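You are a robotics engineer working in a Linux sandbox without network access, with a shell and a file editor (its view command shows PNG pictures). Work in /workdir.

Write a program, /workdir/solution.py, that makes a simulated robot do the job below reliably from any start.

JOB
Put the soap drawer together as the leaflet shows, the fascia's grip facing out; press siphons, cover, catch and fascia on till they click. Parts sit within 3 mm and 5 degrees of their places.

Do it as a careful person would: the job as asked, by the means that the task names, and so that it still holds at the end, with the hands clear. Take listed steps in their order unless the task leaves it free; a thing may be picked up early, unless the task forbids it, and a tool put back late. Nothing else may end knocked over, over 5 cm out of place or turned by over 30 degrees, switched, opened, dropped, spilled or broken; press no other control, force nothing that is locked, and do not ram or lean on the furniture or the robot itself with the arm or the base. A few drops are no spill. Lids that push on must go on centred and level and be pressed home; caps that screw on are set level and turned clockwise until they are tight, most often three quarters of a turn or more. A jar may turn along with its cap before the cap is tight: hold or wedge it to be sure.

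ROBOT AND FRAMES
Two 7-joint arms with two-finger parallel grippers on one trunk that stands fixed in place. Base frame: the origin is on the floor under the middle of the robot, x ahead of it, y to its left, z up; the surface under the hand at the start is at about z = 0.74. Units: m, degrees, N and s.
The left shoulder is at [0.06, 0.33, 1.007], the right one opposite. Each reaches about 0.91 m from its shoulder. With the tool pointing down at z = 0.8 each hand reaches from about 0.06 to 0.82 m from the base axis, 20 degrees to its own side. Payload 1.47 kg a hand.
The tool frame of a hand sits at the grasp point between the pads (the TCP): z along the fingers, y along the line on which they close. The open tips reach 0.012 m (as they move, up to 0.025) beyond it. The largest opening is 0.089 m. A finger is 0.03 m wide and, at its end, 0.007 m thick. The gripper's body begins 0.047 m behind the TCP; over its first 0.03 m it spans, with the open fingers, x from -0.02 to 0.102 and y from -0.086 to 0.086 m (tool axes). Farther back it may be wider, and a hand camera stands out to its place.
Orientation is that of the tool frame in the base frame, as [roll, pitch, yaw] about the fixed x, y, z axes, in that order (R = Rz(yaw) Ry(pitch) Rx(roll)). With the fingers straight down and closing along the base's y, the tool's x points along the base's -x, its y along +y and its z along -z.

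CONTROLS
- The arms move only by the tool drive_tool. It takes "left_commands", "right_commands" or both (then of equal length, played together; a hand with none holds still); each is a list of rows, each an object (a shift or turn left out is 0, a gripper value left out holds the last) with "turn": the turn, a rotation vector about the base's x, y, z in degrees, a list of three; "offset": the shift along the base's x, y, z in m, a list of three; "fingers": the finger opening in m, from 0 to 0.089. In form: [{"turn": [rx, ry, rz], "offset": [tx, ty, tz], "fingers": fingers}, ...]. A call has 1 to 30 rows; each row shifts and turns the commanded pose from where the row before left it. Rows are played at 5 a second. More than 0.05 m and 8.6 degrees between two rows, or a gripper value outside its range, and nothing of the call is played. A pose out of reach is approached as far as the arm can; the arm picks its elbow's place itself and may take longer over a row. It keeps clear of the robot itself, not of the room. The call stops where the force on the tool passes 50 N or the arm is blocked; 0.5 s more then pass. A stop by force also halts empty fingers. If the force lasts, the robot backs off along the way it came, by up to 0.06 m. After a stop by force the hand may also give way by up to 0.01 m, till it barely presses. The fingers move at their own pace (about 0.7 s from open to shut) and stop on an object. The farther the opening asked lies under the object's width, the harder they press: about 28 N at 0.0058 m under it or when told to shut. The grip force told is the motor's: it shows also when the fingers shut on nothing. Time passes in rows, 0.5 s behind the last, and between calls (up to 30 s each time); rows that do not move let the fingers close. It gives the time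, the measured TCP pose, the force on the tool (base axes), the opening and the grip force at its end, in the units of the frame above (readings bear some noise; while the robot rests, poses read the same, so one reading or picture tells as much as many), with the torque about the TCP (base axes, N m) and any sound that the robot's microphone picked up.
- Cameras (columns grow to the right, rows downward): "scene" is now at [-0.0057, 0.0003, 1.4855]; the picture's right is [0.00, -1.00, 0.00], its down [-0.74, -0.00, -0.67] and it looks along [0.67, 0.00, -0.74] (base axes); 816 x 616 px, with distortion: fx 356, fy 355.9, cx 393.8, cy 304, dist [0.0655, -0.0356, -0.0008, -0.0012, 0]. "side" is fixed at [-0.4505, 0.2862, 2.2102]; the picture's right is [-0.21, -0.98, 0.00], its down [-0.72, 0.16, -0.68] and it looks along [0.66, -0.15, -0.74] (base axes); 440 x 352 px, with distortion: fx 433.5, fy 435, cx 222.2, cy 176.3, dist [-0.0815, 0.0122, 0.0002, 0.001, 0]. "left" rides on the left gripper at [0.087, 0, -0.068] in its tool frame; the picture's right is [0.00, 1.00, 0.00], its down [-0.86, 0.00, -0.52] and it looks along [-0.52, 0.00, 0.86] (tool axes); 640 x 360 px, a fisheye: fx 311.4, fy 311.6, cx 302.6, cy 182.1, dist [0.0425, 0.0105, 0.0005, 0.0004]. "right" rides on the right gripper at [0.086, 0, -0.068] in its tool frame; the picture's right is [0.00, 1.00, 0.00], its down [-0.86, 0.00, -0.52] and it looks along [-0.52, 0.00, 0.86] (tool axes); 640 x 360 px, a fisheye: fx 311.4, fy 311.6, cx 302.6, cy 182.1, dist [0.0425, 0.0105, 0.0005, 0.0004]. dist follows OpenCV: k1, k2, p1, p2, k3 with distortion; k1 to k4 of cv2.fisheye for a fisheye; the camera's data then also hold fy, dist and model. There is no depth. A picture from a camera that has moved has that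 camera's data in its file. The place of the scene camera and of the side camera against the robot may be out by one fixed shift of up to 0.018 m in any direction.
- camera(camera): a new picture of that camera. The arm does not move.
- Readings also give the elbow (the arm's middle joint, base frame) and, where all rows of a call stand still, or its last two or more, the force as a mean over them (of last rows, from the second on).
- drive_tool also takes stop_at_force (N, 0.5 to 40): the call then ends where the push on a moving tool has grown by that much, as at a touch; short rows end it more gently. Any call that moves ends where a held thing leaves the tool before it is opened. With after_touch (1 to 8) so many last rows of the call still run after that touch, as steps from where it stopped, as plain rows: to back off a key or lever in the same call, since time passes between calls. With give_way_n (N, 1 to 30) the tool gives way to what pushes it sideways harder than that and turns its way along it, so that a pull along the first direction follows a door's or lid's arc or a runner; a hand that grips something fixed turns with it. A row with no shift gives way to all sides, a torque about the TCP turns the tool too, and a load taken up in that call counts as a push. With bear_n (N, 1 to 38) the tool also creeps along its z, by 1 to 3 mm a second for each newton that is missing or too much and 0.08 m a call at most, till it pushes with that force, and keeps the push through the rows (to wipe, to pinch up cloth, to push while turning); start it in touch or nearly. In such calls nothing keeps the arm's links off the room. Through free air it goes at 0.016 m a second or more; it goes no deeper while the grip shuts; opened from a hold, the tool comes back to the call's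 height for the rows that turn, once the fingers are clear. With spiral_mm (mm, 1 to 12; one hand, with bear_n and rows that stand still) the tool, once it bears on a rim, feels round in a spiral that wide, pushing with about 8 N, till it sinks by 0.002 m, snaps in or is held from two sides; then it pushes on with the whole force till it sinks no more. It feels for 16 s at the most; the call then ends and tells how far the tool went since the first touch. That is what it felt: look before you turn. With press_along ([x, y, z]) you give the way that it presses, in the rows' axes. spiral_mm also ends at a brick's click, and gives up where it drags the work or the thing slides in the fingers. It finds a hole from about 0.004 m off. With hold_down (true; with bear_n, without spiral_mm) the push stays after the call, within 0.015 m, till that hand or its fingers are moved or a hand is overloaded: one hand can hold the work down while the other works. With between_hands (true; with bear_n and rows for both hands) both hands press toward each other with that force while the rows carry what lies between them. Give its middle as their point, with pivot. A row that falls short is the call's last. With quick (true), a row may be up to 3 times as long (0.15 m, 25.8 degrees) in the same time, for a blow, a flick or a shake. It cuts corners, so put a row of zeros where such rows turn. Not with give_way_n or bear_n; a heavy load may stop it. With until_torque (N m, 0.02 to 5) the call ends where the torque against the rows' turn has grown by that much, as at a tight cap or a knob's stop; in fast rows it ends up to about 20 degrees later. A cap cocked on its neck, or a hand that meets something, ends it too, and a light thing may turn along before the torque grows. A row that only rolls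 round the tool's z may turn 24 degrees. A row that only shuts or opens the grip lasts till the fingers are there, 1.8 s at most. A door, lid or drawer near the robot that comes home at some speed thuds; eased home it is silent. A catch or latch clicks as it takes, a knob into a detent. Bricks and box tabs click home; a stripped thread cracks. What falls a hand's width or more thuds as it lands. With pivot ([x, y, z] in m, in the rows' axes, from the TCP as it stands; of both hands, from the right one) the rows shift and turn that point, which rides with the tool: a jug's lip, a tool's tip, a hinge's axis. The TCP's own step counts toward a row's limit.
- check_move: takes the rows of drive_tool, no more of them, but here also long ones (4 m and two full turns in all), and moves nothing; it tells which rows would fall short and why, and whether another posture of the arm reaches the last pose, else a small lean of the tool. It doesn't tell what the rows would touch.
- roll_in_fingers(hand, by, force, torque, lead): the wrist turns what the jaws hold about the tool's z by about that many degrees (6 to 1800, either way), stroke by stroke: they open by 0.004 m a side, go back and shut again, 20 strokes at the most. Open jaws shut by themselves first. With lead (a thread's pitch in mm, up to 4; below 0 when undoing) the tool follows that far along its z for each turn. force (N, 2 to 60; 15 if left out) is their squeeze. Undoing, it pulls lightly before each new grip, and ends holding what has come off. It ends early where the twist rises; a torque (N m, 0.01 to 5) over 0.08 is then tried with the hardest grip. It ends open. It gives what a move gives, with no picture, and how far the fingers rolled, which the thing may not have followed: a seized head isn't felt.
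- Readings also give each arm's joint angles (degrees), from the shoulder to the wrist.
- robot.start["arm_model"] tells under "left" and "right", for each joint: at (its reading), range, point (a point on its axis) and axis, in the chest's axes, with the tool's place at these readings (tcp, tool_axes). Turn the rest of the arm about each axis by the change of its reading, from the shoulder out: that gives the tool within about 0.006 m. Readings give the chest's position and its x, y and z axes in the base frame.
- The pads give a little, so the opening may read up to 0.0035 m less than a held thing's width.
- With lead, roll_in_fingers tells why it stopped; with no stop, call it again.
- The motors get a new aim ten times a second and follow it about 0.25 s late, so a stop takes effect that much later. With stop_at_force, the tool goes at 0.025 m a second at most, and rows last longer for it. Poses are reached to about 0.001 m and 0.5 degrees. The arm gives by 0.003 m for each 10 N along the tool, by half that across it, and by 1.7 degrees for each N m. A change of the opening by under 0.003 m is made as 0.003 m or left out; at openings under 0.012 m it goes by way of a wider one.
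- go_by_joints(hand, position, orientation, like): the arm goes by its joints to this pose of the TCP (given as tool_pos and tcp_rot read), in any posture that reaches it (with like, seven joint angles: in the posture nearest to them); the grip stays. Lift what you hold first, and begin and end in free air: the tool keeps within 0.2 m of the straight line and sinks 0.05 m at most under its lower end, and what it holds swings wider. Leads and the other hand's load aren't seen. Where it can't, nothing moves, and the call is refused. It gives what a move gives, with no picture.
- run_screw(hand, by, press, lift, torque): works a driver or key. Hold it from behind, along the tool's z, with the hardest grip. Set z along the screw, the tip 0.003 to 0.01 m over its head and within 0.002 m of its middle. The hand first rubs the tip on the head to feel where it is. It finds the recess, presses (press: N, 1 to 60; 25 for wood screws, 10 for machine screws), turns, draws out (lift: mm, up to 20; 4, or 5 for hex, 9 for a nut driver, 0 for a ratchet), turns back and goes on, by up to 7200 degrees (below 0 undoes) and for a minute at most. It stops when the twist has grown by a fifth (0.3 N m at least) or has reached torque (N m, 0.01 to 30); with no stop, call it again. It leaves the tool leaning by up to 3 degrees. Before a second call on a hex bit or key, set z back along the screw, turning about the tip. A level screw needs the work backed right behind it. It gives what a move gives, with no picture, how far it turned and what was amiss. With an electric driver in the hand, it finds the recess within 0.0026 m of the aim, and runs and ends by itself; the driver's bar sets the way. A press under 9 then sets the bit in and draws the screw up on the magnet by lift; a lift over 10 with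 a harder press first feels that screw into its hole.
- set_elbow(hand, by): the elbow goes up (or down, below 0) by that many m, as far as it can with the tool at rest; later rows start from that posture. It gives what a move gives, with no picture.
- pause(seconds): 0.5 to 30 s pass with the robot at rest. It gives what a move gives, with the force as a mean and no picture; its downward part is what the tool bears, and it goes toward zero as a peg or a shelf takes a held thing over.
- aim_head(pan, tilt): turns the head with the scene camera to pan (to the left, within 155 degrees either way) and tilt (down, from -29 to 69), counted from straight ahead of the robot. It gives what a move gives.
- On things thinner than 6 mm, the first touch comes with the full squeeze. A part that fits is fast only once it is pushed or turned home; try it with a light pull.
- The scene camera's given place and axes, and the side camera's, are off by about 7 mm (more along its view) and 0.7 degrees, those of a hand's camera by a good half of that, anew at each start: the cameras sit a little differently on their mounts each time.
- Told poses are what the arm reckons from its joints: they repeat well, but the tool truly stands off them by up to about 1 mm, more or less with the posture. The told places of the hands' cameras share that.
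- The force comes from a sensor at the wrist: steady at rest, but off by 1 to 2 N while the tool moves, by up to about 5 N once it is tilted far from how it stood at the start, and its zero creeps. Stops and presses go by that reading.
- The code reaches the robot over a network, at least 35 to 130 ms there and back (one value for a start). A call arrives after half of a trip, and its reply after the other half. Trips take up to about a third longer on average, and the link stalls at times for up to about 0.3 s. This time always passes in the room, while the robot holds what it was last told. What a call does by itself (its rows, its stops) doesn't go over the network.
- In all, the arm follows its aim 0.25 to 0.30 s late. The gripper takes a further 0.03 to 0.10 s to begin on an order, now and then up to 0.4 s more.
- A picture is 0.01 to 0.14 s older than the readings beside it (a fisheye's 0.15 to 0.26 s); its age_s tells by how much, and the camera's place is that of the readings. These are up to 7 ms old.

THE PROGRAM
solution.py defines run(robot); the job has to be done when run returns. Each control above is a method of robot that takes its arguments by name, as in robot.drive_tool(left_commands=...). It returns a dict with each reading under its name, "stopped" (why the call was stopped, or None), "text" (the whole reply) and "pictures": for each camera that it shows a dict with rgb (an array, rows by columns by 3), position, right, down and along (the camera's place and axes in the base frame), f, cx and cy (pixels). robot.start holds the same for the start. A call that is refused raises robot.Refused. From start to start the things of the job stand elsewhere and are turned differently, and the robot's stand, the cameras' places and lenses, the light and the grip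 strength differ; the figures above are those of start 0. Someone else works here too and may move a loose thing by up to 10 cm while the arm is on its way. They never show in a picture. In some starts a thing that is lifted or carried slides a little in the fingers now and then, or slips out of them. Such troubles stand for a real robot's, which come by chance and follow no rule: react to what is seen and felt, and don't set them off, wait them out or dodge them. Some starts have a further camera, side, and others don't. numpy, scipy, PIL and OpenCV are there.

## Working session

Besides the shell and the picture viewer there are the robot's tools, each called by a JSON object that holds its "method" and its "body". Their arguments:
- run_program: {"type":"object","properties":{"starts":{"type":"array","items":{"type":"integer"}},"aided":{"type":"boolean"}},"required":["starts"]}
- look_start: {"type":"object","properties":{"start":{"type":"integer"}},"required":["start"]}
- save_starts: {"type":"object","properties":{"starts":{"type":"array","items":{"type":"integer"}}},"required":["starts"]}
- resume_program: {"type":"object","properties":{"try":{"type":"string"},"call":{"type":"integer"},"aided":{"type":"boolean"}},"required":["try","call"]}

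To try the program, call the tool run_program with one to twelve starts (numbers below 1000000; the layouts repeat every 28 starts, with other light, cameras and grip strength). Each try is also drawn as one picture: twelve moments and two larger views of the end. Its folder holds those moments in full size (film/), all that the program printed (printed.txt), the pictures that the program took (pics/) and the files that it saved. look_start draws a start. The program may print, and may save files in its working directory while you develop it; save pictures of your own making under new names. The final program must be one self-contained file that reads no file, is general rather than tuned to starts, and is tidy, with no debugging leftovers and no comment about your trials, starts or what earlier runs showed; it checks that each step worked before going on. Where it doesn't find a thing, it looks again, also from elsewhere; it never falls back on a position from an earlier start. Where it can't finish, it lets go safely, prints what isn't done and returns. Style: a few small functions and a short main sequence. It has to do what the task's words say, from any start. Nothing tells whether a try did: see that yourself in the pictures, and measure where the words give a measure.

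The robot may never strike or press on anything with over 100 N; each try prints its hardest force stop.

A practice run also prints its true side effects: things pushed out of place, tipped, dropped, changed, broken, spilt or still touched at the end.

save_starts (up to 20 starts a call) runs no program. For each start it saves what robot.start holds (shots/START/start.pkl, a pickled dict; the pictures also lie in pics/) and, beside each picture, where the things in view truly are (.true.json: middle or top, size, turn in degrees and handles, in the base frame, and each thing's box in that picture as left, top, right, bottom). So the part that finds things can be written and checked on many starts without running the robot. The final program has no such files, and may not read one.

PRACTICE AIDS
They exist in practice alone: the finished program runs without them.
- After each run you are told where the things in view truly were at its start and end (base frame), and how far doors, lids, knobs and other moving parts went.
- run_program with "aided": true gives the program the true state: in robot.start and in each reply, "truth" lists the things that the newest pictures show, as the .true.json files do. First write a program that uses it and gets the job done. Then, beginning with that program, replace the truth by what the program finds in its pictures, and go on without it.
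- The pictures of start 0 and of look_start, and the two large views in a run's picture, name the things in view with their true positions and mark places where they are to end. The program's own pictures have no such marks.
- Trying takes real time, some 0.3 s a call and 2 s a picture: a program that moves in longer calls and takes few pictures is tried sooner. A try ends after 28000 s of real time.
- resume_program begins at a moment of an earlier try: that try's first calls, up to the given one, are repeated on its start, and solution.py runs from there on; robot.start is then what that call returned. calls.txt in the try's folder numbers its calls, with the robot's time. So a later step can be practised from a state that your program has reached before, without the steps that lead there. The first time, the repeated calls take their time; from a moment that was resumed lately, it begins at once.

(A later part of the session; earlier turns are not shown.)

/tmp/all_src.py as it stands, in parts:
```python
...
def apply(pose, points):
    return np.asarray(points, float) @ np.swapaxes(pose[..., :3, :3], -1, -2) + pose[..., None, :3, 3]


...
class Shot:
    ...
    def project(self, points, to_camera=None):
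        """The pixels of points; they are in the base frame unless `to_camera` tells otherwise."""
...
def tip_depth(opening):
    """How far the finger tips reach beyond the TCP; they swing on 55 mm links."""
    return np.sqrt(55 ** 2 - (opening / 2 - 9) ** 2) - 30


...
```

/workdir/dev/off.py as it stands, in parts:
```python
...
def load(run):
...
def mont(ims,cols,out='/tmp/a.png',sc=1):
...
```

{"method": "run_program", "body": {"starts": [96,97,98,99,100,101,102,103,104,105,106,107], "aided": true}}

```text
start 96: the program ran to its end; ended at 1637 s after 843 calls; force stops 0; side effects: none; picture: runs/015_start96/film.png
truly, at the start (base frame, m): soap drawer shell middle [0.452, -0.001, 0.766], turned 96.0 degrees; liquid gate middle [0.609, 0.252, 0.778], turned -119.0 degrees; prewash divider middle [0.648, 0.231, 0.778], turned -119.0 degrees; blue siphon middle [0.917, 0.194, 0.75], turned -162.0 degrees; green siphon middle [0.354, -0.254, 0.752], turned 104.0 degrees; softener cover middle [0.678, -0.048, 0.753], turned -137.0 degrees; release catch middle [0.62, -0.18, 0.749], turned 58.0 degrees; drawer fascia middle [0.734, 0.294, 0.751], turned 108.0 degrees; slotted block middle [0.628, 0.241, 0.749], turned -29.0 degrees
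truly, at the end (base frame, m): soap drawer shell middle [0.455, 0.0, 0.766], turned 96.0 degrees; liquid gate middle [0.606, 0.253, 0.778], turned -119.0 degrees; prewash divider middle [0.251, -0.018, 0.743], turned -141.0 degrees; blue siphon middle [0.494, 0.01, 0.767], turned -162.0 degrees; green siphon middle [0.401, 0.0, 0.767], turned -62.0 degrees; softener cover middle [0.678, -0.048, 0.753], turned -137.0 degrees; release catch middle [0.62, -0.18, 0.749], turned 58.0 degrees; drawer fascia middle [0.734, 0.294, 0.751], turned 108.0 degrees
Trying again, as the green siphon slipped out of the fingers.
Trying again, as the blue siphon was dropped for practice.
Trying again, as the fingers missed the divider.
Trying again, as the divider did not end in its seat.
Trying again, as the divider is not where it was.
Trying again, as there is no way to take the divider.
Trying again, as there is no way to take the divider.
Trying again, as there is no way to take the divider.
Trying again, as there is no way to take the divider.
Trying again, as there is no way to take the divider.
Trying again, as there is no way to take the divider.
Trying again, as there is no way to take the divider.
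Trying again, as there is no way to take the divider.
Trying again, as there is no way to take the divider.
Trying again, as there is no way to take the divider.
Trying again, as there is no way to take the divider.
Trying again, as there is no way to take the divider.
Trying again, as there is no way to take the divider.
Trying again, as there is no way to take the divider.
Trying again, as there is no way to take the divider.
Trying again, as there is no way to take the divider.
Trying again, as there is no way to take the divider.
Trying again, as there is no way to take the divider.
Stopping, as the divider could not be put in place.
Not home: divider, gate, cover, catch, fascia

start 97: the program ran to its end; ended at 967 s after 536 calls; force stops 0; side effects: none; picture: runs/015_start97/film.png
truly, at the start (base frame, m): soap drawer shell middle [0.618, -0.02, 0.766], turned 179.0 degrees; liquid gate middle [0.696, 0.278, 0.778], turned -80.0 degrees; prewash divider middle [0.739, 0.286, 0.778], turned -80.0 degrees; blue siphon middle [0.775, 0.023, 0.75], turned -7.0 degrees; green siphon middle [0.489, -0.186, 0.752], turned 13.0 degrees; softener cover middle [0.748, -0.275, 0.753], turned -34.0 degrees; release catch middle [0.605, -0.214, 0.749], turned -102.0 degrees; drawer fascia middle [0.767, 0.188, 0.751], turned -156.0 degrees; slotted block middle [0.717, 0.282, 0.749], turned 10.0 degrees
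truly, at the end (base frame, m): soap drawer shell middle [0.491, 0.051, 0.766], turned 179.0 degrees; liquid gate middle [0.541, 0.008, 0.778], turned 179.0 degrees; prewash divider middle [0.433, 0.05, 0.778], turned 179.0 degrees; green siphon middle [0.484, -0.003, 0.767], turned -17.0 degrees; softener cover middle [0.485, 0.092, 0.797], turned -1.0 degrees; release catch middle [0.482, -0.056, 0.791], turned 178.0 degrees; drawer fascia middle [0.493, 0.162, 0.782], turned 179.0 degrees
Trying again, as the catch was dropped for practice.
Trying again, as the fascia was dropped for practice.
The soap drawer is together.

start 98: the program ran to its end; ended at 2220 s after 1258 calls; force stops 0; side effects: none; picture: runs/015_start98/film.png
truly, at the start (base frame, m): soap drawer shell middle [0.652, -0.064, 0.766], turned -150.0 degrees; liquid gate middle [0.493, 0.16, 0.778], turned -99.0 degrees; prewash divider middle [0.536, 0.152, 0.778], turned -99.0 degrees; blue siphon middle [0.457, 0.019, 0.75], turned -13.0 degrees; green siphon middle [0.474, -0.068, 0.752], turned -175.0 degrees; softener cover middle [0.621, -0.328, 0.753], turned -178.0 degrees; release catch middle [0.446, -0.236, 0.749], turned -27.0 degrees; drawer fascia middle [0.822, 0.24, 0.751], turned -59.0 degrees; slotted block middle [0.514, 0.156, 0.749], turned -9.0 degrees
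truly, at the end (base frame, m): soap drawer shell middle [0.556, 0.396, 0.766], turned -121.0 degrees; liquid gate middle [0.238, -0.019, 0.743], turned 94.0 degrees; prewash divider middle [0.528, 0.346, 0.778], turned -121.0 degrees; blue siphon middle [0.518, 0.412, 0.767], turned -106.0 degrees; green siphon middle [0.599, 0.363, 0.767], turned 163.0 degrees; softener cover middle [0.621, -0.328, 0.753], turned -178.0 degrees; release catch middle [0.446, -0.236, 0.749], turned -27.0 degrees; drawer fascia middle [0.822, 0.24, 0.751], turned -59.0 degrees; slotted block middle [0.514, 0.156, 0.749], turned -9.0 degrees
Trying again, as the shell is not where it was.
Trying again, as the green siphon slipped out of the fingers.
Trying again, as the green siphon does not go into its seat.
Trying again, as the blue siphon slipped out of the fingers.
Trying again, as the gate did not end in its seat.
Trying again, as the fingers missed the gate.
Trying again, as the fingers missed the gate.
Trying again, as the fingers missed the gate.
Trying again, as the fingers missed the gate.
Trying again, as the fingers missed the gate.
Trying again, as the fingers missed the gate.
Trying again, as the fingers missed the gate.
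Trying again, as the fingers missed the gate.
Trying again, as the fingers missed the gate.
Trying again, as the fingers missed the gate.
Trying again, as the fingers missed the gate.
Trying again, as the fingers missed the gate.
Trying again, as there is no way to take the gate.
Trying again, as the fingers missed the gate.
Trying again, as the fingers missed the gate.
Trying again, as the fingers missed the gate.
Trying again, as there is no way to take the gate.
Trying again, as the fingers missed the gate.
Trying again, as the fingers missed the gate.
Trying again, as the fingers missed the gate.
Stopping, as the gate could not be put in place.
Not home: gate, cover, catch, fascia

start 99: the program ran to its end; ended at 3680 s after 1683 calls; force stops 0; side effects: soap cover on the floor; picture: runs/015_start99/film.png
truly, at the start (base frame, m): soap drawer shell middle [0.663, 0.1, 0.766], turned -90.0 degrees; liquid gate middle [0.573, 0.383, 0.778], turned -118.0 degrees; prewash divider middle [0.611, 0.362, 0.778], turned -118.0 degrees; blue siphon middle [0.818, 0.062, 0.75], turned -48.0 degrees; green siphon middle [0.479, 0.148, 0.752], turned -53.0 degrees; softener cover middle [0.668, -0.19, 0.753], turned 84.0 degrees; release catch middle [0.479, -0.119, 0.749], turned 165.0 degrees; drawer fascia middle [0.867, 0.44, 0.751], turned -66.0 degrees; slotted block middle [0.592, 0.373, 0.749], turned -28.0 degrees
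truly, at the end (base frame, m): 
Trying again, as the green siphon was dropped for practice.
Trying again, as the green siphon slipped out of the fingers.
Trying again, as the green siphon slipped out of the fingers.
Trying again, as the right hand finds no clear way.
Trying again, as the blue siphon slipped out of the fingers.
Trying again, as the blue siphon was dropped for practice.
Trying again, as the cover was dropped for practice.
Trying again, as the divider did not end in its seat.
Trying again, as the fingers missed the divider.
Trying again, as the fingers missed the divider.
Trying again, as the fingers missed the divider.
Trying again, as the fingers missed the divider.
Trying again, as the gate did not end in its seat.
Trying again, as the gate slipped out of the fingers.
Trying again, as the gate slipped out of the fingers.
Trying again, as the divider did not end in its seat.
Trying again, as the divider is not where it was.
Trying again, as the divider is not where it was.
Trying again, as the divider is not where it was.
Trying again, as the divider is not where it was.
Trying again, as the divider is not where it was.
Trying again, as the divider is not where it was.
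Trying again, as the gate did not end in its seat.
Trying again, as the fingers missed the gate.
Trying again, as the divider did not end in its seat.
Trying again, as the divider is not where it was.
Trying again, as the fingers missed the divider.
Stopping, as the divider could not be put in place.
Not home: divider, gate, cover, catch, fascia

start 100: the program ran to its end; ended at 2743 s after 1710 calls; force stops 1, the hardest at 50 N; side effects: none; picture: runs/015_start100/film.png
truly, at the start (base frame, m): soap drawer shell middle [0.555, -0.074, 0.766], turned 85.0 degrees; liquid gate middle [0.609, 0.248, 0.778], turned -51.0 degrees; prewash divider middle [0.643, 0.275, 0.778], turned -51.0 degrees; blue siphon middle [0.753, 0.058, 0.75], turned 32.0 degrees; green siphon middle [0.713, -0.347, 0.752], turned -10.0 degrees; softener cover middle [0.504, -0.25, 0.753], turned 66.0 degrees; release catch middle [0.655, -0.281, 0.749], turned 54.0 degrees; drawer fascia middle [0.852, 0.208, 0.751], turned 89.0 degrees; slotted block middle [0.626, 0.262, 0.749], turned 39.0 degrees
truly, at the end (base frame, m): soap drawer shell middle [0.527, -0.066, 0.766], turned 86.0 degrees; liquid gate middle [0.482, -0.115, 0.778], turned -94.0 degrees; prewash divider middle [0.529, -0.007, 0.778], turned -94.0 degrees; blue siphon middle [0.567, -0.063, 0.767], turned -27.0 degrees; green siphon middle [0.474, -0.056, 0.767], turned -108.0 degrees; softener cover middle [0.569, -0.063, 0.797], turned 86.0 degrees; release catch middle [0.421, -0.052, 0.791], turned 87.0 degrees; drawer fascia middle [0.717, -0.027, 0.776], turned 110.0 degrees; soap drawer leaflet middle [0.887, -0.267, 0.873], turned -92.0 degrees; slotted block middle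 [0.626, 0.262, 0.749], turned 39.0 degrees
Trying again, as the blue siphon slipped out of the fingers.
Trying again, as the divider was dropped for practice.
Trying again, as the fingers missed the divider.
Trying again, as the divider does not sit in the fingers as it should.
Trying again, as the cover was dropped for practice.
Trying again, as the fascia was dropped for practice.
Trying again, as the fascia slipped out of the fingers.
Trying again, as the fascia slipped out of the fingers.
Trying again, as the fascia does not go into its seat.
Trying again, as the fascia does not go into its seat.
Trying again, as the fascia does not go into its seat.
Trying again, as the fascia slipped out of the fingers.
Trying again, as the fascia slipped out of the fingers.
Trying again, as the fascia does not go into its seat.
Trying again, as the fascia does not go into its seat.
Trying again, as the fascia does not go into its seat.
Trying again, as the fascia does not go into its seat.
Stopping, as the fascia could not be put in place.
Not home: fascia

start 101: the program ran to its end; ended at 1713 s after 881 calls; force stops 0; side effects: none; picture: runs/015_start101/film.png
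truly, at the start (base frame, m): soap drawer shell middle [0.609, 0.014, 0.766], turned 64.0 degrees; liquid gate middle [0.543, 0.275, 0.778], turned -89.0 degrees; prewash divider middle [0.587, 0.276, 0.778], turned -89.0 degrees; blue siphon middle [0.646, 0.23, 0.75], turned 12.0 degrees; green siphon middle [0.716, -0.253, 0.752], turned 112.0 degrees; softener cover middle [0.495, -0.243, 0.753], turned 151.0 degrees; release catch middle [0.643, -0.183, 0.749], turned 52.0 degrees; drawer fascia middle [0.908, 0.242, 0.751], turned 106.0 degrees; slotted block middle [0.565, 0.276, 0.749], turned 1.0 degrees
truly, at the end (base frame, m): soap drawer shell middle [0.57, 0.062, 0.766], turned 63.0 degrees; liquid gate middle [0.509, 0.035, 0.778], turned -117.0 degrees; prewash divider middle [0.594, 0.114, 0.778], turned -116.0 degrees; blue siphon middle [0.608, 0.049, 0.767], turned -132.0 degrees; green siphon middle [0.525, 0.092, 0.767], turned -135.0 degrees; softener cover middle [0.61, 0.049, 0.797], turned 63.0 degrees; release catch middle [0.477, 0.116, 0.791], turned -116.0 degrees; drawer fascia middle [0.67, 0.012, 0.782], turned 63.0 degrees; slotted block middle [0.564, 0.276, 0.749], turned 0.0 degrees
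Trying again, as the green siphon was dropped for practice.
Trying again, as the shell is not where it was.
Trying again, as the divider was dropped for practice.
Trying again, as the fingers missed the divider.
Trying again, as the fingers missed the divider.
Trying again, as the gate was dropped for practice.
Trying again, as the divider did not end in its seat.
Trying again, as the divider is not where it was.
The soap drawer is together.

start 102: the program ran to its end; ended at 1780 s after 899 calls; force stops 0; side effects: none; picture: runs/015_start102/film.png
truly, at the start (base frame, m): soap drawer shell middle [0.522, 0.024, 0.766], turned 2.0 degrees; liquid gate middle [0.688, 0.284, 0.778], turned -128.0 degrees; prewash divider middle [0.723, 0.257, 0.778], turned -128.0 degrees; blue siphon middle [0.693, 0.148, 0.75], turned -25.0 degrees; green siphon middle [0.775, 0.046, 0.752], turned 79.0 degrees; softener cover middle [0.719, -0.13, 0.753], turned -137.0 degrees; release catch middle [0.556, -0.181, 0.749], turned -106.0 degrees; drawer fascia middle [0.559, 0.273, 0.751], turned 86.0 degrees; slotted block middle [0.706, 0.27, 0.749], turned -38.0 degrees
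truly, at the end (base frame, m): soap drawer shell middle [0.528, 0.019, 0.766], turned 2.0 degrees; liquid gate middle [0.688, 0.284, 0.778], turned -128.0 degrees; prewash divider middle [0.672, 0.195, 0.743], turned -148.0 degrees; blue siphon middle [0.536, -0.021, 0.767], turned 18.0 degrees; green siphon middle [0.532, 0.073, 0.767], turned 53.0 degrees; softener cover middle [0.719, -0.13, 0.753], turned -137.0 degrees; release catch middle [0.556, -0.181, 0.749], turned -106.0 degrees; drawer fascia middle [0.559, 0.273, 0.751], turned 86.0 degrees; slotted block middle [0.706, 0.27, 0.749], turned -38.0 degrees; soap drawer leaflet middle [0.956, -0.051, 0.873], turned -90.0 degrees
Trying again, as the blue siphon slipped out of the fingers.
Trying again, as the divider was dropped for practice.
Trying again, as there is no way to take the divider.
Trying again, as there is no way to take the divider.
Trying again, as there is no way to take the divider.
Trying again, as there is no way to take the divider.
Trying again, as there is no way to take the divider.
Trying again, as there is no way to take the divider.
Trying again, as there is no way to take the divider.
Trying again, as there is no way to take the divider.
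Trying again, as there is no way to take the divider.
Trying again, as there is no way to take the divider.
Trying again, as there is no way to take the divider.
Trying again, as there is no way to take the divider.
Trying again, as there is no way to take the divider.
Trying again, as there is no way to take the divider.
Trying again, as there is no way to take the divider.
Trying again, as there is no way to take the divider.
Trying again, as there is no way to take the divider.
Trying again, as there is no way to take the divider.
Trying again, as there is no way to take the divider.
Trying again, as there is no way to take the divider.
Trying again, as there is no way to take the divider.
Trying again, as there is no way to take the divider.
Trying again, as there is no way to take the divider.
Trying again, as there is no way to take the divider.
Trying again, as there is no way to take the divider.
Trying again, as there is no way to take the divider.
Trying again, as there is no way to take the divider.
Trying again, as there is no way to take the divider.
Trying again, as there is no way to take the divider.
Stopping, as the divider could not be put in place.
Not home: divider, gate, cover, catch, fascia

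start 103: the program ran to its end; ended at 1084 s after 568 calls; force stops 0; side effects: none; picture: runs/015_start103/film.png
truly, at the start (base frame, m): soap drawer shell middle [0.51, -0.05, 0.766], turned 118.0 degrees; liquid gate middle [0.589, 0.239, 0.778], turned -84.0 degrees; prewash divider middle [0.633, 0.244, 0.778], turned -84.0 degrees; blue siphon middle [0.53, 0.158, 0.75], turned -172.0 degrees; green siphon middle [0.711, -0.145, 0.752], turned -48.0 degrees; softener cover middle [0.738, -0.038, 0.753], turned 95.0 degrees; release catch middle [0.525, -0.264, 0.749], turned -37.0 degrees; drawer fascia middle [0.774, 0.25, 0.751], turned 89.0 degrees; slotted block middle [0.611, 0.242, 0.749], turned 6.0 degrees
truly, at the end (base frame, m): soap drawer shell middle [0.516, -0.049, 0.766], turned 118.0 degrees; liquid gate middle [0.504, -0.115, 0.778], turned 118.0 degrees; prewash divider middle [0.488, 0.0, 0.778], turned 118.0 degrees; green siphon middle [0.466, -0.07, 0.767], turned 153.0 degrees; softener cover middle [0.55, -0.025, 0.797], turned 118.0 degrees; release catch middle [0.419, -0.095, 0.791], turned 118.0 degrees; drawer fascia middle [0.614, 0.003, 0.782], turned 118.0 degrees
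Trying again, as the green siphon is not where it was.
Trying again, as the cover did not end in its seat.
Trying again, as the catch slipped out of the fingers.
The soap drawer is together.

start 104: the program ran to its end; ended at 939 s after 498 calls; force stops 0; side effects: none; picture: runs/015_start104/film.png
truly, at the start (base frame, m): soap drawer shell middle [0.619, 0.108, 0.766], turned -87.0 degrees; liquid gate middle [0.603, 0.409, 0.778], turned -75.0 degrees; prewash divider middle [0.645, 0.42, 0.778], turned -75.0 degrees; blue siphon middle [0.598, 0.277, 0.75], turned 33.0 degrees; green siphon middle [0.642, -0.025, 0.752], turned 85.0 degrees; softener cover middle [0.74, -0.083, 0.753], turned 97.0 degrees; release catch middle [0.702, -0.238, 0.749], turned -117.0 degrees; drawer fascia middle [0.901, 0.272, 0.751], turned 15.0 degrees; slotted block middle [0.624, 0.415, 0.749], turned 15.0 degrees
truly, at the end (base frame, m): soap drawer shell middle [0.417, 0.098, 0.766], turned -87.0 degrees; liquid gate middle [0.456, 0.152, 0.778], turned -87.0 degrees; prewash divider middle [0.422, 0.04, 0.778], turned 93.0 degrees; blue siphon middle [0.378, 0.089, 0.767], turned 128.0 degrees; green siphon middle [0.472, 0.095, 0.767], turned 112.0 degrees; softener cover middle [0.376, 0.089, 0.797], turned 93.0 degrees; release catch middle [0.525, 0.098, 0.791], turned 93.0 degrees; drawer fascia middle [0.306, 0.091, 0.782], turned -86.0 degrees; slotted block middle [0.624, 0.415, 0.749], turned 15.0 degrees
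Trying again, as the green siphon slipped out of the fingers.
Trying again, as the cover was dropped for practice.
Trying again, as the catch slipped out of the fingers.
The soap drawer is together.

start 105: the program ran to its end; ended at 2086 s after 1216 calls; force stops 0; side effects: none; picture: runs/015_start105/film.png
truly, at the start (base frame, m): soap drawer shell middle [0.552, 0.164, 0.766], turned 90.0 degrees; liquid gate middle [0.659, 0.329, 0.778], turned -65.0 degrees; prewash divider middle [0.699, 0.348, 0.778], turned -65.0 degrees; blue siphon middle [0.563, 0.361, 0.75], turned 113.0 degrees; green siphon middle [0.539, -0.082, 0.752], turned -146.0 degrees; softener cover middle [0.781, 0.152, 0.753], turned 84.0 degrees; release catch middle [0.585, -0.154, 0.749], turned 60.0 degrees; drawer fascia middle [0.847, 0.324, 0.751], turned 80.0 degrees
truly, at the end (base frame, m): soap drawer shell middle [0.562, 0.162, 0.766], turned 93.0 degrees; liquid gate middle [0.659, 0.329, 0.778], turned -65.0 degrees; prewash divider middle [0.743, 0.351, 0.754], turned -70.0 degrees; blue siphon middle [0.602, 0.17, 0.767], turned 128.0 degrees; green siphon middle [0.508, 0.165, 0.767], turned 37.0 degrees; softener cover middle [0.781, 0.152, 0.753], turned 84.0 degrees; release catch middle [0.585, -0.154, 0.749], turned 60.0 degrees; drawer fascia middle [0.847, 0.324, 0.751], turned 80.0 degrees; slotted block middle [0.679, 0.338, 0.749], turned 25.0 degrees; soap drawer leaflet middle [0.967, -0.037, 0.873], turned -89.0 degrees
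Trying again, as the green siphon was dropped for practice.
Trying again, as the blue siphon did not end in its seat.
Trying again, as the blue siphon did not end in its seat.
Trying again, as the divider does not go into its seat.
Trying again, as the fingers missed the divider.
Trying again, as the fingers missed the divider.
Trying again, as the fingers missed the divider.
Trying again, as there is no way to take the divider.
Trying again, as the fingers missed the divider.
Trying again, as the fingers missed the divider.
Trying again, as the fingers missed the divider.
Trying again, as there is no way to take the divider.
Trying again, as the fingers missed the divider.
Trying again, as the fingers missed the divider.
Trying again, as the fingers missed the divider.
Trying again, as there is no way to take the divider.
Trying again, as the fingers missed the divider.
Trying again, as the fingers missed the divider.
Trying again, as the fingers missed the divider.
Trying again, as there is no way to take the divider.
Trying again, as the fingers missed the divider.
Trying again, as the fingers missed the divider.
Trying again, as the fingers missed the divider.
Trying again, as there is no way to take the divider.
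Trying again, as the fingers missed the divider.
Trying again, as the fingers missed the divider.
Trying again, as the fingers missed the divider.
Trying again, as there is no way to take the divider.
Trying again, as the fingers missed the divider.
Trying again, as the fingers missed the divider.
Trying again, as the fingers missed the divider.
Trying again, as there is no way to take the divider.
Stopping, as the divider could not be put in place.
Not home: divider, gate, cover, catch, fascia

start 106: the program ran to its end; ended at 2475 s after 1222 calls; force stops 0; side effects: none; picture: runs/015_start106/film.png
truly, at the start (base frame, m): soap drawer shell middle [0.685, 0.007, 0.766], turned -116.0 degrees; liquid gate middle [0.682, 0.33, 0.778], turned -110.0 degrees; prewash divider middle [0.723, 0.315, 0.778], turned -110.0 degrees; blue siphon middle [0.534, 0.179, 0.75], turned 143.0 degrees; green siphon middle [0.45, 0.111, 0.752], turned 86.0 degrees; softener cover middle [0.518, -0.335, 0.753], turned 40.0 degrees; release catch middle [0.597, -0.212, 0.749], turned -37.0 degrees; drawer fascia middle [0.892, 0.261, 0.751], turned 9.0 degrees; slotted block middle [0.702, 0.323, 0.749], turned -20.0 degrees
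truly, at the end (base frame, m): soap drawer shell middle [0.43, -0.096, 0.766], turned -112.0 degrees; liquid gate middle [0.488, -0.062, 0.778], turned 68.0 degrees; prewash divider middle [0.411, -0.15, 0.778], turned 68.0 degrees; green siphon middle [0.478, -0.121, 0.767], turned 138.0 degrees; softener cover middle [0.39, -0.086, 0.797], turned 68.0 degrees; release catch middle [0.528, -0.141, 0.791], turned 68.0 degrees; drawer fascia middle [0.327, -0.055, 0.782], turned -112.0 degrees
Trying again, as the green siphon slipped out of the fingers.
Trying again, as the green siphon slipped out of the fingers.
Trying again, as the cover was dropped for practice.
Trying again, as the right hand did not arrive: stopped in row 6 (right hand): the force on the tool changed by as much as was asked; the commanded pose now lies on the row's line, as far along as the tool got.
Trying again, as the divider did not end in its seat.
Trying again, as the fingers missed the divider.
Trying again, as the fingers missed the divider.
Trying again, as the fingers missed the divider.
Trying again, as the gate did not end in its seat.
Trying again, as the cover is not where it was.
Trying again, as the cover is not where it was.
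Trying again, as the cover is not where it was.
Trying again, as the fingers missed the cover.
Trying again, as the catch slipped out of the fingers.
The soap drawer is together.

start 107: the program ran to its end; ended at 1626 s after 816 calls; force stops 0; side effects: none; picture: runs/015_start107/film.png
truly, at the start (base frame, m): soap drawer shell middle [0.637, 0.122, 0.766], turned 108.0 degrees; liquid gate middle [0.512, 0.316, 0.778], turned -77.0 degrees; prewash divider middle [0.555, 0.325, 0.778], turned -77.0 degrees; blue siphon middle [0.39, 0.08, 0.75], turned 15.0 degrees; green siphon middle [0.502, -0.365, 0.752], turned 59.0 degrees; softener cover middle [0.715, -0.267, 0.753], turned 39.0 degrees; release catch middle [0.423, -0.27, 0.749], turned -136.0 degrees; drawer fascia middle [0.825, 0.389, 0.751], turned 2.0 degrees; slotted block middle [0.533, 0.321, 0.749], turned 13.0 degrees
truly, at the end (base frame, m): soap drawer shell middle [0.629, 0.074, 0.766], turned 139.0 degrees; liquid gate middle [0.641, 0.008, 0.778], turned -41.0 degrees; prewash divider middle [0.584, 0.11, 0.778], turned 139.0 degrees; blue siphon middle [0.651, 0.108, 0.767], turned 95.0 degrees; green siphon middle [0.589, 0.037, 0.767], turned -13.0 degrees; softener cover middle [0.652, 0.109, 0.797], turned 139.0 degrees; release catch middle [0.554, -0.003, 0.791], turned -41.0 degrees; drawer fascia middle [0.703, 0.158, 0.782], turned 139.0 degrees; slotted block middle [0.534, 0.321, 0.749], turned 12.0 degrees
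Trying again, as the blue siphon was dropped for practice.
Trying again, as the gate did not end in its seat.
Trying again, as the fingers missed the gate.
Trying again, as the fingers missed the gate.
Trying again, as the fingers missed the gate.
Trying again, as the divider did not end in its seat.
Trying again, as the cover was dropped for practice.
Trying again, as the fascia was dropped for practice.
The soap drawer is together.
```

```bash
cd /workdir/runs; f(){ cut -c1-175 015_start$1/log.txt | grep -v "see shell\|see block\|see leaflet\|mount"; }; echo == 96; f 96 | awk '/DONE blue/{p=1} p' | head -62
```

```text
== 96
[434|c219|p33] DONE blue siphon  true(494 10 27 y-162 t0) true(455 0 26 y96 t0)
[438|c223|p34]   see divider  []  true(650 230 38 y-119 t7)
[445|c227|p35]   see divider s0.29/0.59 t0 (650.9 228.7 39) y57 sure true(650 230 38 y-119 t7)
[451|c231|p36]   see ANY divider s0.62/0.56 t7 (651.2 228.5 38) y61  true(650 230 38 y-119 t7)
[451|c231|p36] MOVE divider l c1.2 lean 7>7 w28 g0.0 at(382,184)
[490|c243|p37]   touch 3N True z 78.9 left 7.6 SNAP
[495|c249|p38]   see divider s0.76/0.76 t90 (367.7 153.7 3) y-29 sure true(368 156 3 y151 t88)
[507|c255|p39]   see divider s0.51/0.81 t90 (367.8 154.6 3) y-28 sure true(368 156 3 y151 t88)
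[507|c255|p39] DRAG divider right (362.5 146.3 28.0 | -158.5 13.1 -150.1) [0. 0.] [-69.  -15.4]
[518|c258|p39]   touch 4N True z 28.4 left 25.4 SNAP
[525|c264|p40]   see divider s0.72/1.02 t90 (302.9 142.6 3) y-32 sure true(305 143 3 y148 t88)
[525|c264|p40] DRAG divider right (298.3 133.9 28.0 | -157.5 11.1 -155.0) [0. 0.] [-22.9 -44.5]
[533|c267|p40]   touch 4N True z 28.5 left 25.5 SNAP
[541|c273|p41]   see divider s0.70/1.00 t90 (282.5 102.4 3) y-27 sure true(285 103 3 y153 t88)
[541|c273|p41] INSERT divider l c11.7 lean 35>55 w28 g0.9 at(445,57)
[561|c283|p42] !! Failed: the fingers missed the divider
[585|c300|p45]   see divider s0.64/0.64 t90 (287.7 105.3 3) y-13 sure true(289 106 3 y167 t88)
[592|c304|p46]   see divider s0.58/0.88 t90 (288.0 105.0 3) y-13 sure true(289 106 3 y167 t88)
[592|c304|p46] DRAG divider right (283.2 95.9 28.0 | -157.6 11.3 25.4) [0. 0.] [-23.2 -44.3]
[602|c307|p46]   touch 4N True z 28.7 left 25.7 SNAP
[609|c313|p47]   see divider s0.67/0.97 t90 (267.9 61.0 3) y-16 sure true(268 62 3 y164 t88)
[609|c313|p47] INSERT divider l c9.7 lean 35>55 w28 g0.9 at(446,57)
[635|c325|p48] DROPPED divider (418.9 53.4 135.5 | -170.9 54.6 -11.1)
[635|c325|p48] !! Failed: the divider was dropped for practice
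[638|c329|p49] DONE divider DOUBT true(450 62 70 y-85 t51) true(455 0 26 y96 t0)
[650|c335|p50]   refit sits s0.07 [ 0.1 -0.4  0. ] [-0.5 -0.3  0.2]
[663|c341|p51]   refit sits s0.10 [-0.6 -0.1  1. ] [0.  0.2 0.3]
[663|c341|p51] SITS divider False true(450 62 70 y-85 t51) true(455 0 26 y96 t0)
[663|c341|p51] !! Failed: the divider did not end in its seat
[683|c355|p54]   see divider s0.38/0.68 t0 (445.6 54.0 39) y92 sure true(450 62 70 y-85 t51)
[694|c361|p55]   see divider s0.25/0.55 t0 (446.0 56.1 39) y89 sure true(450 62 70 y-85 t51)
[707|c367|p56]   see ANY divider s0.20/0.50 t0 (445.9 56.7 39) y87  true(450 62 70 y-85 t51)
[732|c373|p57]   see ANY divider s0.17/0.47 t0 (445.9 59.6 39) y86  true(450 62 70 y-85 t51)
[732|c373|p57] MOVE divider l c0.8 lean 0>0 w28 g0.0 at(440,180)
[759|c377|p58] !! Failed: the divider is not where it was
[778|c391|p61]   see divider  []  true(450 62 70 y-85 t51)
[789|c397|p62]   see divider s0.25/0.55 t0 (446.1 61.7 39) y83 sure true(450 62 70 y-85 t51)
[796|c401|p63]   see ANY divider s0.56/0.50 t51 (451.0 62.5 70) y95  true(450 62 70 y-85 t51)
[796|c401|p63] MOVE divider l c1.1 lean 51>51 w28 g0.0 at(328,196)
[844|c413|p64]   touch 3N True z 64.9 left 2.5 
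[851|c419|p65]   see divider s0.73/0.73 t90 (333.3 135.4 3) y36 sure true(331 137 3 y-144 t88)
[862|c425|p66]   see divider s0.57/0.87 t90 (331.5 136.6 3) y36 sure true(331 137 3 y-144 t88)
[862|c425|p66] DRAG divider right (326.8 128.1 28.0 | -158.1 12.3 -152.2) [0. 0.] [-68.4 -18. ]
[873|c428|p66]   touch 4N True z 30.3 left 27.3 SNAP
[880|c434|p67]   see divider s0.69/0.99 t90 (264.6 122.5 3) y39 sure true(265 123 3 y-141 t88)
[880|c434|p67] DRAG divider right (260.8 113.7 28.0 | -157.0 10.0 -157.7) [0. 0.] [-20.6 -45.6]
[889|c437|p67]   touch 4N True z 30.5 left 27.5 SNAP
[896|c443|p68]   see divider s0.67/0.97 t90 (245.4 80.0 3) y40 sure true(246 81 3 y-140 t88)
[896|c443|p68] DRAG divider right (240.8 70.7 28.0 | -157.0 10.0 -157.7) [0. 0.] [-20.6 -45.6]
[906|c446|p68]   touch 4N True z 30.2 left 27.2 SNAP
[913|c452|p69]   see divider s0.71/1.01 t90 (226.6 39.6 3) y41 sure true(227 41 3 y-139 t88)
[913|c452|p69] DRAG divider right (222.8 30.7 28.0 | -157.0 10.0 -157.7) [0. 0.] [ 25.  -66.1]
[924|c455|p69]   touch 4N True z 30.5 left 27.5 SNAP
[934|c459|p69]   swing right [ 45.3 -23.2 -72.6 120.  -23.6  68.7 -16.7]
[943|c464|p70]   see divider s0.72/1.02 t90 (252.4 -19.6 3) y39 sure true(251 -18 3 y-141 t88)
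[943|c464|p70] !! Failed: there is no way to take the divider
[975|c481|p73]   see divider s0.73/0.73 t90 (252.1 -19.5 3) y39 sure true(251 -18 3 y-141 t88)
[982|c485|p74]   see divider s0.64/0.94 t90 (252.1 -19.5 3) y39 sure true(251 -18 3 y-141 t88)
[982|c485|p74] !! Failed: there is no way to take the divider
[1014|c502|p77]   see divider s0.73/0.73 t90 (252.2 -19.5 3) y39 sure true(251 -18 3 y-141 t88)
[1021|c506|p78]   see divider s0.63/0.93 t90 (252.1 -19.4 3) y39 sure true(251 -18 3 y-141 t88)
[1021|c506|p78] !! Failed: there is no way to take the divider
```

```bash
cd /workdir/runs; f(){ cut -c1-175 015_start$1/log.txt | grep -v "see shell\|see block\|see leaflet\|mount"; }; echo == 98; f 98 | awk '/INSERT gate/{p=1} p' | head -40; echo == 107;  f 107 | awk '/INSERT gate/{p=1} p' | head -24
```

```text
== 98
[997|c556|p81] INSERT gate l c0.4 lean 0>0 w28 g0.0 at(620,420)
[1014|c566|p82] DROPPED gate (619.6 420.4 138.0 | -179.9 0.1 31.3)
[1014|c566|p82] !! Failed: the gate was dropped for practice
[1017|c570|p83] DONE gate DOUBT true(621 425 56 y-121 t64) true(556 396 26 y-121 t0)
[1020|c574|p84]   refit sits s0.09 [ 0.9 -0.7  0.2] [-0.1 -1.   0.8]
[1028|c578|p85]   refit sits s0.07 [-0.1 -0.4  1.3] [ 0.1 -0.1 -0. ]
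[1028|c578|p85] SITS gate False true(621 425 56 y-121 t64) true(556 396 26 y-121 t0)
[1028|c578|p85] !! Failed: the gate did not end in its seat
[1045|c592|p88]   see gate  []  true(621 425 56 y-121 t64)
[1052|c596|p89]   see gate  []  true(621 425 56 y-121 t64)
[1062|c601|p90]   see ANY gate s0.70/0.64 t63 (623.6 426.5 55) y59  true(621 425 56 y-121 t64)
[1062|c601|p90] MOVE gate l c2.0 lean 27>27 w6 g0.7 at(350,119)
[1100|c613|p91]   touch 3N True z 67.7 left 3.4 
[1107|c619|p92]   see gate s0.31/0.31 t63 (354.5 148.2 41) y91 sure true(350 155 29 y178 t90)
[1119|c625|p93]   see gate  [] sure true(350 155 29 y178 t90)
[1127|c629|p94]   see ANY gate s0.17/0.47 t63 (352.8 147.1 41) y85  true(350 155 29 y178 t90)
[1154|c635|p95]   see ANY gate s0.42/0.36 t91 | s0.28/0.22 t4 (350.6 155.7 27) y-33  true(350 155 29 y178 t90)
[1154|c635|p95] MOVE gate l c1.5 lean 14>14 w6 g1.1 at(365,119)
[1199|c653|p97]   see gate s0.51/0.51 t91 (354.6 147.9 30) y-2 sure true(351 147 29 y-154 t90)
[1199|c653|p97] MOVE gate l c1.3 lean 14>14 w6 g1.1 at(366,119)
[1222|c665|p98]   touch 3N True z 51.5 left 3.3 
[1227|c671|p99]   see gate s0.21/0.21 t90 (331.1 129.0 3) y72 sure true(323 135 3 y-151 t88)
[1239|c677|p100]   see gate  [] sure true(323 135 3 y-151 t88)
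[1245|c681|p101]   see ANY gate s0.65/0.59 t89 (321.1 135.1 2) y-151  true(323 135 3 y-151 t88)
[1245|c681|p101] MOVE gate r c1.8 lean 14>14 w28 g0.4 at(319,103)
[1282|c693|p102]   touch 3N True z 28.8 left 2.5 
[1287|c699|p103]   see gate s0.77/0.77 t89 (349.8 120.5 3) y120 sure true(350 120 3 y120 t88)
[1287|c699|p103] INSERT gate l c2.3 lean 34>55 w28 g0.9 at(620,420)
[1305|c708|p104] !! Failed: the fingers missed the gate
[1330|c724|p107]   see gate s0.78/0.78 t89 (346.1 120.6 3) y129 sure true(347 120 3 y129 t88)
[1343|c730|p108]   see gate s0.47/0.77 t90 (346.6 120.1 3) y130 sure true(347 120 3 y129 t88)
[1343|c730|p108] INSERT gate l c2.4 lean 35>55 w28 g0.9 at(620,420)
[1355|c737|p109] !! Failed: the fingers missed the gate
[1380|c753|p112]   see gate s0.75/0.75 t90 (346.3 120.5 3) y128 sure true(347 120 3 y129 t88)
[1393|c759|p113]   see gate s0.46/0.76 t90 (346.9 120.0 3) y129 sure true(347 120 3 y129 t88)
[1393|c759|p113] INSERT gate l c2.4 lean 35>55 w28 g0.9 at(620,420)
[1405|c766|p114] !! Failed: the fingers missed the gate
[1430|c782|p117]   see gate s0.73/0.73 t90 (344.1 121.0 3) y134 sure true(345 120 3 y135 t88)
[1443|c788|p118]   see gate s0.41/0.71 t90 (344.8 120.5 3) y135 sure true(345 120 3 y135 t88)
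[1443|c788|p118] DRAG gate right (339.5 111.3 28.0 | -158.5 13.1 -150.2) [0. 0.] [-26.7 -42.3]
== 107
[505|c270|p40] INSERT gate l c0.4 lean 0>0 w28 g0.0 at(562,-54)
[523|c280|p41] DROPPED gate (562.4 -52.8 158.3 | -179.9 -0.0 -46.9)
[523|c280|p41] !! Failed: the gate was dropped for practice
[527|c284|p42] DONE gate DOUBT true(569 -49 22 y-47 t90) true(554 11 26 y137 t0)
[530|c288|p43]   refit sits s0.12 [ 0.9  0.7 -1.4] [ 0.6 -0.4 -0.1]
[538|c292|p44]   refit sits s0.12 [-0.6 -0.1  1.4] [-1.1 -0.  -0.2]
[538|c292|p44] SITS gate False true(569 -49 22 y-47 t90) true(554 11 26 y137 t0)
[538|c292|p44] !! Failed: the gate did not end in its seat
[561|c307|p47]   see gate  []  true(569 -49 22 y-47 t90)
[572|c313|p48]   see gate  []  true(569 -49 22 y-47 t90)
[584|c319|p49]   see ANY gate s0.64/0.58 t91 (568.5 -51.9 21) y-47  true(569 -49 22 y-47 t90)
[584|c319|p49] MOVE gate r c5.3 lean 6>6 w44 g4.4 at(414,97)
[607|c326|p50] !! Failed: the fingers missed the gate
[630|c342|p53]   see gate  []  true(595 -25 22 y-46 t90)
[642|c348|p54]   see gate  []  true(595 -25 22 y-46 t90)
[654|c354|p55]   see ANY gate s0.76/0.70 t90 (593.8 -26.1 21) y-46  true(595 -25 22 y-46 t90)
[654|c354|p55] MOVE gate l c5.3 lean 4>4 w44 g4.4 at(413,-100)
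[680|c361|p56] !! Failed: the fingers missed the gate
[702|c377|p59]   see gate  []  true(615 -8 21 y-45 t90)
[714|c383|p60]   see gate  []  true(615 -8 21 y-45 t90)
[721|c387|p61]   see ANY gate s0.75/0.69 t91 (614.3 -9.1 22) y-45  true(615 -8 21 y-45 t90)
[721|c387|p61] MOVE gate l c5.3 lean 4>4 w44 g4.4 at(444,-99)
[747|c394|p62] !! Failed: the fingers missed the gate
[765|c408|p65]   see gate  []  true(638 12 22 y-44 t90)
```

```bash
cd /workdir/runs; for s in 96 98 99 100 101 105 106 107; do grep -n "fingers missed" 015_start$s/log.txt | head -4 | while IFS=: read ln rest; do c=$(echo "$rest" | sed 's/.*|c\([0-9]*\)|.*/\1/'); plan=$(head -$ln 015_start$s/log.txt | grep -E "MOVE|INSERT" | tail -1 | cut -d' ' -f2- | cut -c1-55); see=$(head -$ln 015_start$s/log.txt | grep -E "see.*(gate|divider|cover)" | tail -1 | grep -o 'true.*'); echo "$s c$c $plan | $see | $(grep -A3 "^#$c " 015_start$s/replies.txt | grep -o -i "opening[^,;]*\|width[^,;]*" | head -2 | tr '\n' ' ')"; done; done; grep -A12 "^#708 " 015_start98/replies.txt | cut -c1-260
```

```text
96 c283 INSERT divider l c11.7 lean 35>55 w28 g0.9 at(445,57) | true(285 103 3 y153 t88) | 
98 c708 INSERT gate l c2.3 lean 34>55 w28 g0.9 at(620,420) | true(350 120 3 y120 t88) | 
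98 c737 INSERT gate l c2.4 lean 35>55 w28 g0.9 at(620,420) | true(347 120 3 y129 t88) | 
98 c766 INSERT gate l c2.4 lean 35>55 w28 g0.9 at(620,420) | true(347 120 3 y129 t88) | 
98 c809 INSERT gate l c2.4 lean 35>55 w28 g0.9 at(620,420) | true(318 79 3 y135 t88) | 
99 c703 MOVE divider l c1.9 lean 41>41 w28 g0.4 at(389,137) | true(655 52 38 y150 t0) | 
99 c763 INSERT divider l c2.4 lean 35>55 w28 g0.9 at(657,52) | true(655 52 38 y150 t0) | 
99 c794 INSERT divider l c2.4 lean 35>55 w28 g0.9 at(657,52) | true(655 52 38 y150 t0) | 
99 c833 INSERT divider l c3.1 lean 45>45 w28 g1.1 at(657,52) | true(655 52 38 y150 t0) | 
100 c369 INSERT divider l c2.7 lean 35>55 w28 g0.9 at(564,-14) | true(366 93 3 y-166 t88) | 
101 c364 INSERT divider l c5.2 lean 35>55 w28 g0.9 at(584,112) | true(640 348 3 y16 t88) | 
101 c393 INSERT divider l c5.7 lean 35>55 w28 g0.9 at(584,113) | true(639 350 3 y28 t88) | 
105 c579 MOVE divider l c2.2 lean 9>9 w28 g0.7 at(585,429) | true(734 364 15 y-70 t109) | 
105 c604 MOVE divider l c2.1 lean 9>9 w28 g0.7 at(529,439) | true(734 363 15 y-70 t109) | 
105 c629 MOVE divider l c2.1 lean 9>9 w28 g0.7 at(529,439) | true(735 362 15 y-70 t109) | 
105 c673 MOVE divider l c2.2 lean 9>9 w28 g0.7 at(566,482) | true(736 361 15 y-70 t109) | 
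106 c659 INSERT divider r c2.7 lean 35>55 w28 g0.9 at(407,-149) | true(589 -298 3 y-36 t88) | 
106 c688 INSERT divider r c3.5 lean 35>55 w28 g0.9 at(407,-150) | true(586 -302 3 y-47 t88) | 
106 c718 INSERT divider r c3.0 lean 35>55 w28 g0.9 at(407,-150) | true(586 -302 3 y-47 t88) | 
106 c1007 MOVE cover r c9.6 lean 35>80 w55 g7.6 at(590,-372) | true(761 -364 13 y176 t180) | 
107 c326 MOVE gate r c5.3 lean 6>6 w44 g4.4 at(414,97) | true(569 -49 22 y-47 t90) | 
107 c361 MOVE gate l c5.3 lean 4>4 w44 g4.4 at(413,-100) | true(595 -25 22 y-46 t90) | 
107 c394 MOVE gate l c5.3 lean 4>4 w44 g4.4 at(444,-99) | true(615 -8 21 y-45 t90) | 
#708 left drive_tool {'left_commands': 1}
clock: 1305.2
left_tool_pos: [0.3891, 0.1413, 0.7707]
left_tcp_rot: [179.9, 34.0, 29.3]
left_wrist_force: [1.5, 0.0, 0.3]
left_mean force: [1.4, -0.03, 0.3]
left_ft_torque: [0.02, 0.16, -0.07]
left_width: 0.0
left_grip_force: 22.3
left_joint angles: [15.2, 20.9, 2.1, 127.0, 27.2, 59.9, 27.0]
left_elbow: [0.208, 0.288, 1.2621]
right_tool_pos: [0.419, -0.5904, 0.9805]
right_tcp_rot: [180.0, -0.4, -0.1]
```

```bash
cd /workdir/dev; cat > /tmp/v.py <<'EOF'
exec(open('/workdir/dev/off.py').read())
S=load('014_start93'); ims=[]
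for s in (S[12],S[44]):
    sc=6; im=cv2.resize(np.clip(s.rgb*2.2,0,255),None,fx=sc,fy=sc,interpolation=cv2.INTER_CUBIC); t=tip_depth(s.opening); o=s.opening/2
    for side in(-1,1):
        for x in(-15,-10,-5,0,5,10,15):
            for z in (0,5,10,20,30):
                p=s.project(apply(s.tool,[(x,side*o,t-z)]))[0]
                cv2.circle(im,tuple(np.int32((p+.5)*sc)),3,(255,0,0) if abs(x)==15 else (255,255,0),-1)
    p=s.project(apply(s.tool,[(0,-o,t-15),(0,o,t-15)]))
    for q in p:
        x,y=np.int32(q*sc); ims.append(im[y-300:y+300,x-300:x+300])
mont(ims,2,sc=0.9)
EOF
python3 - < /tmp/v.py
```

```text
(no output)
```

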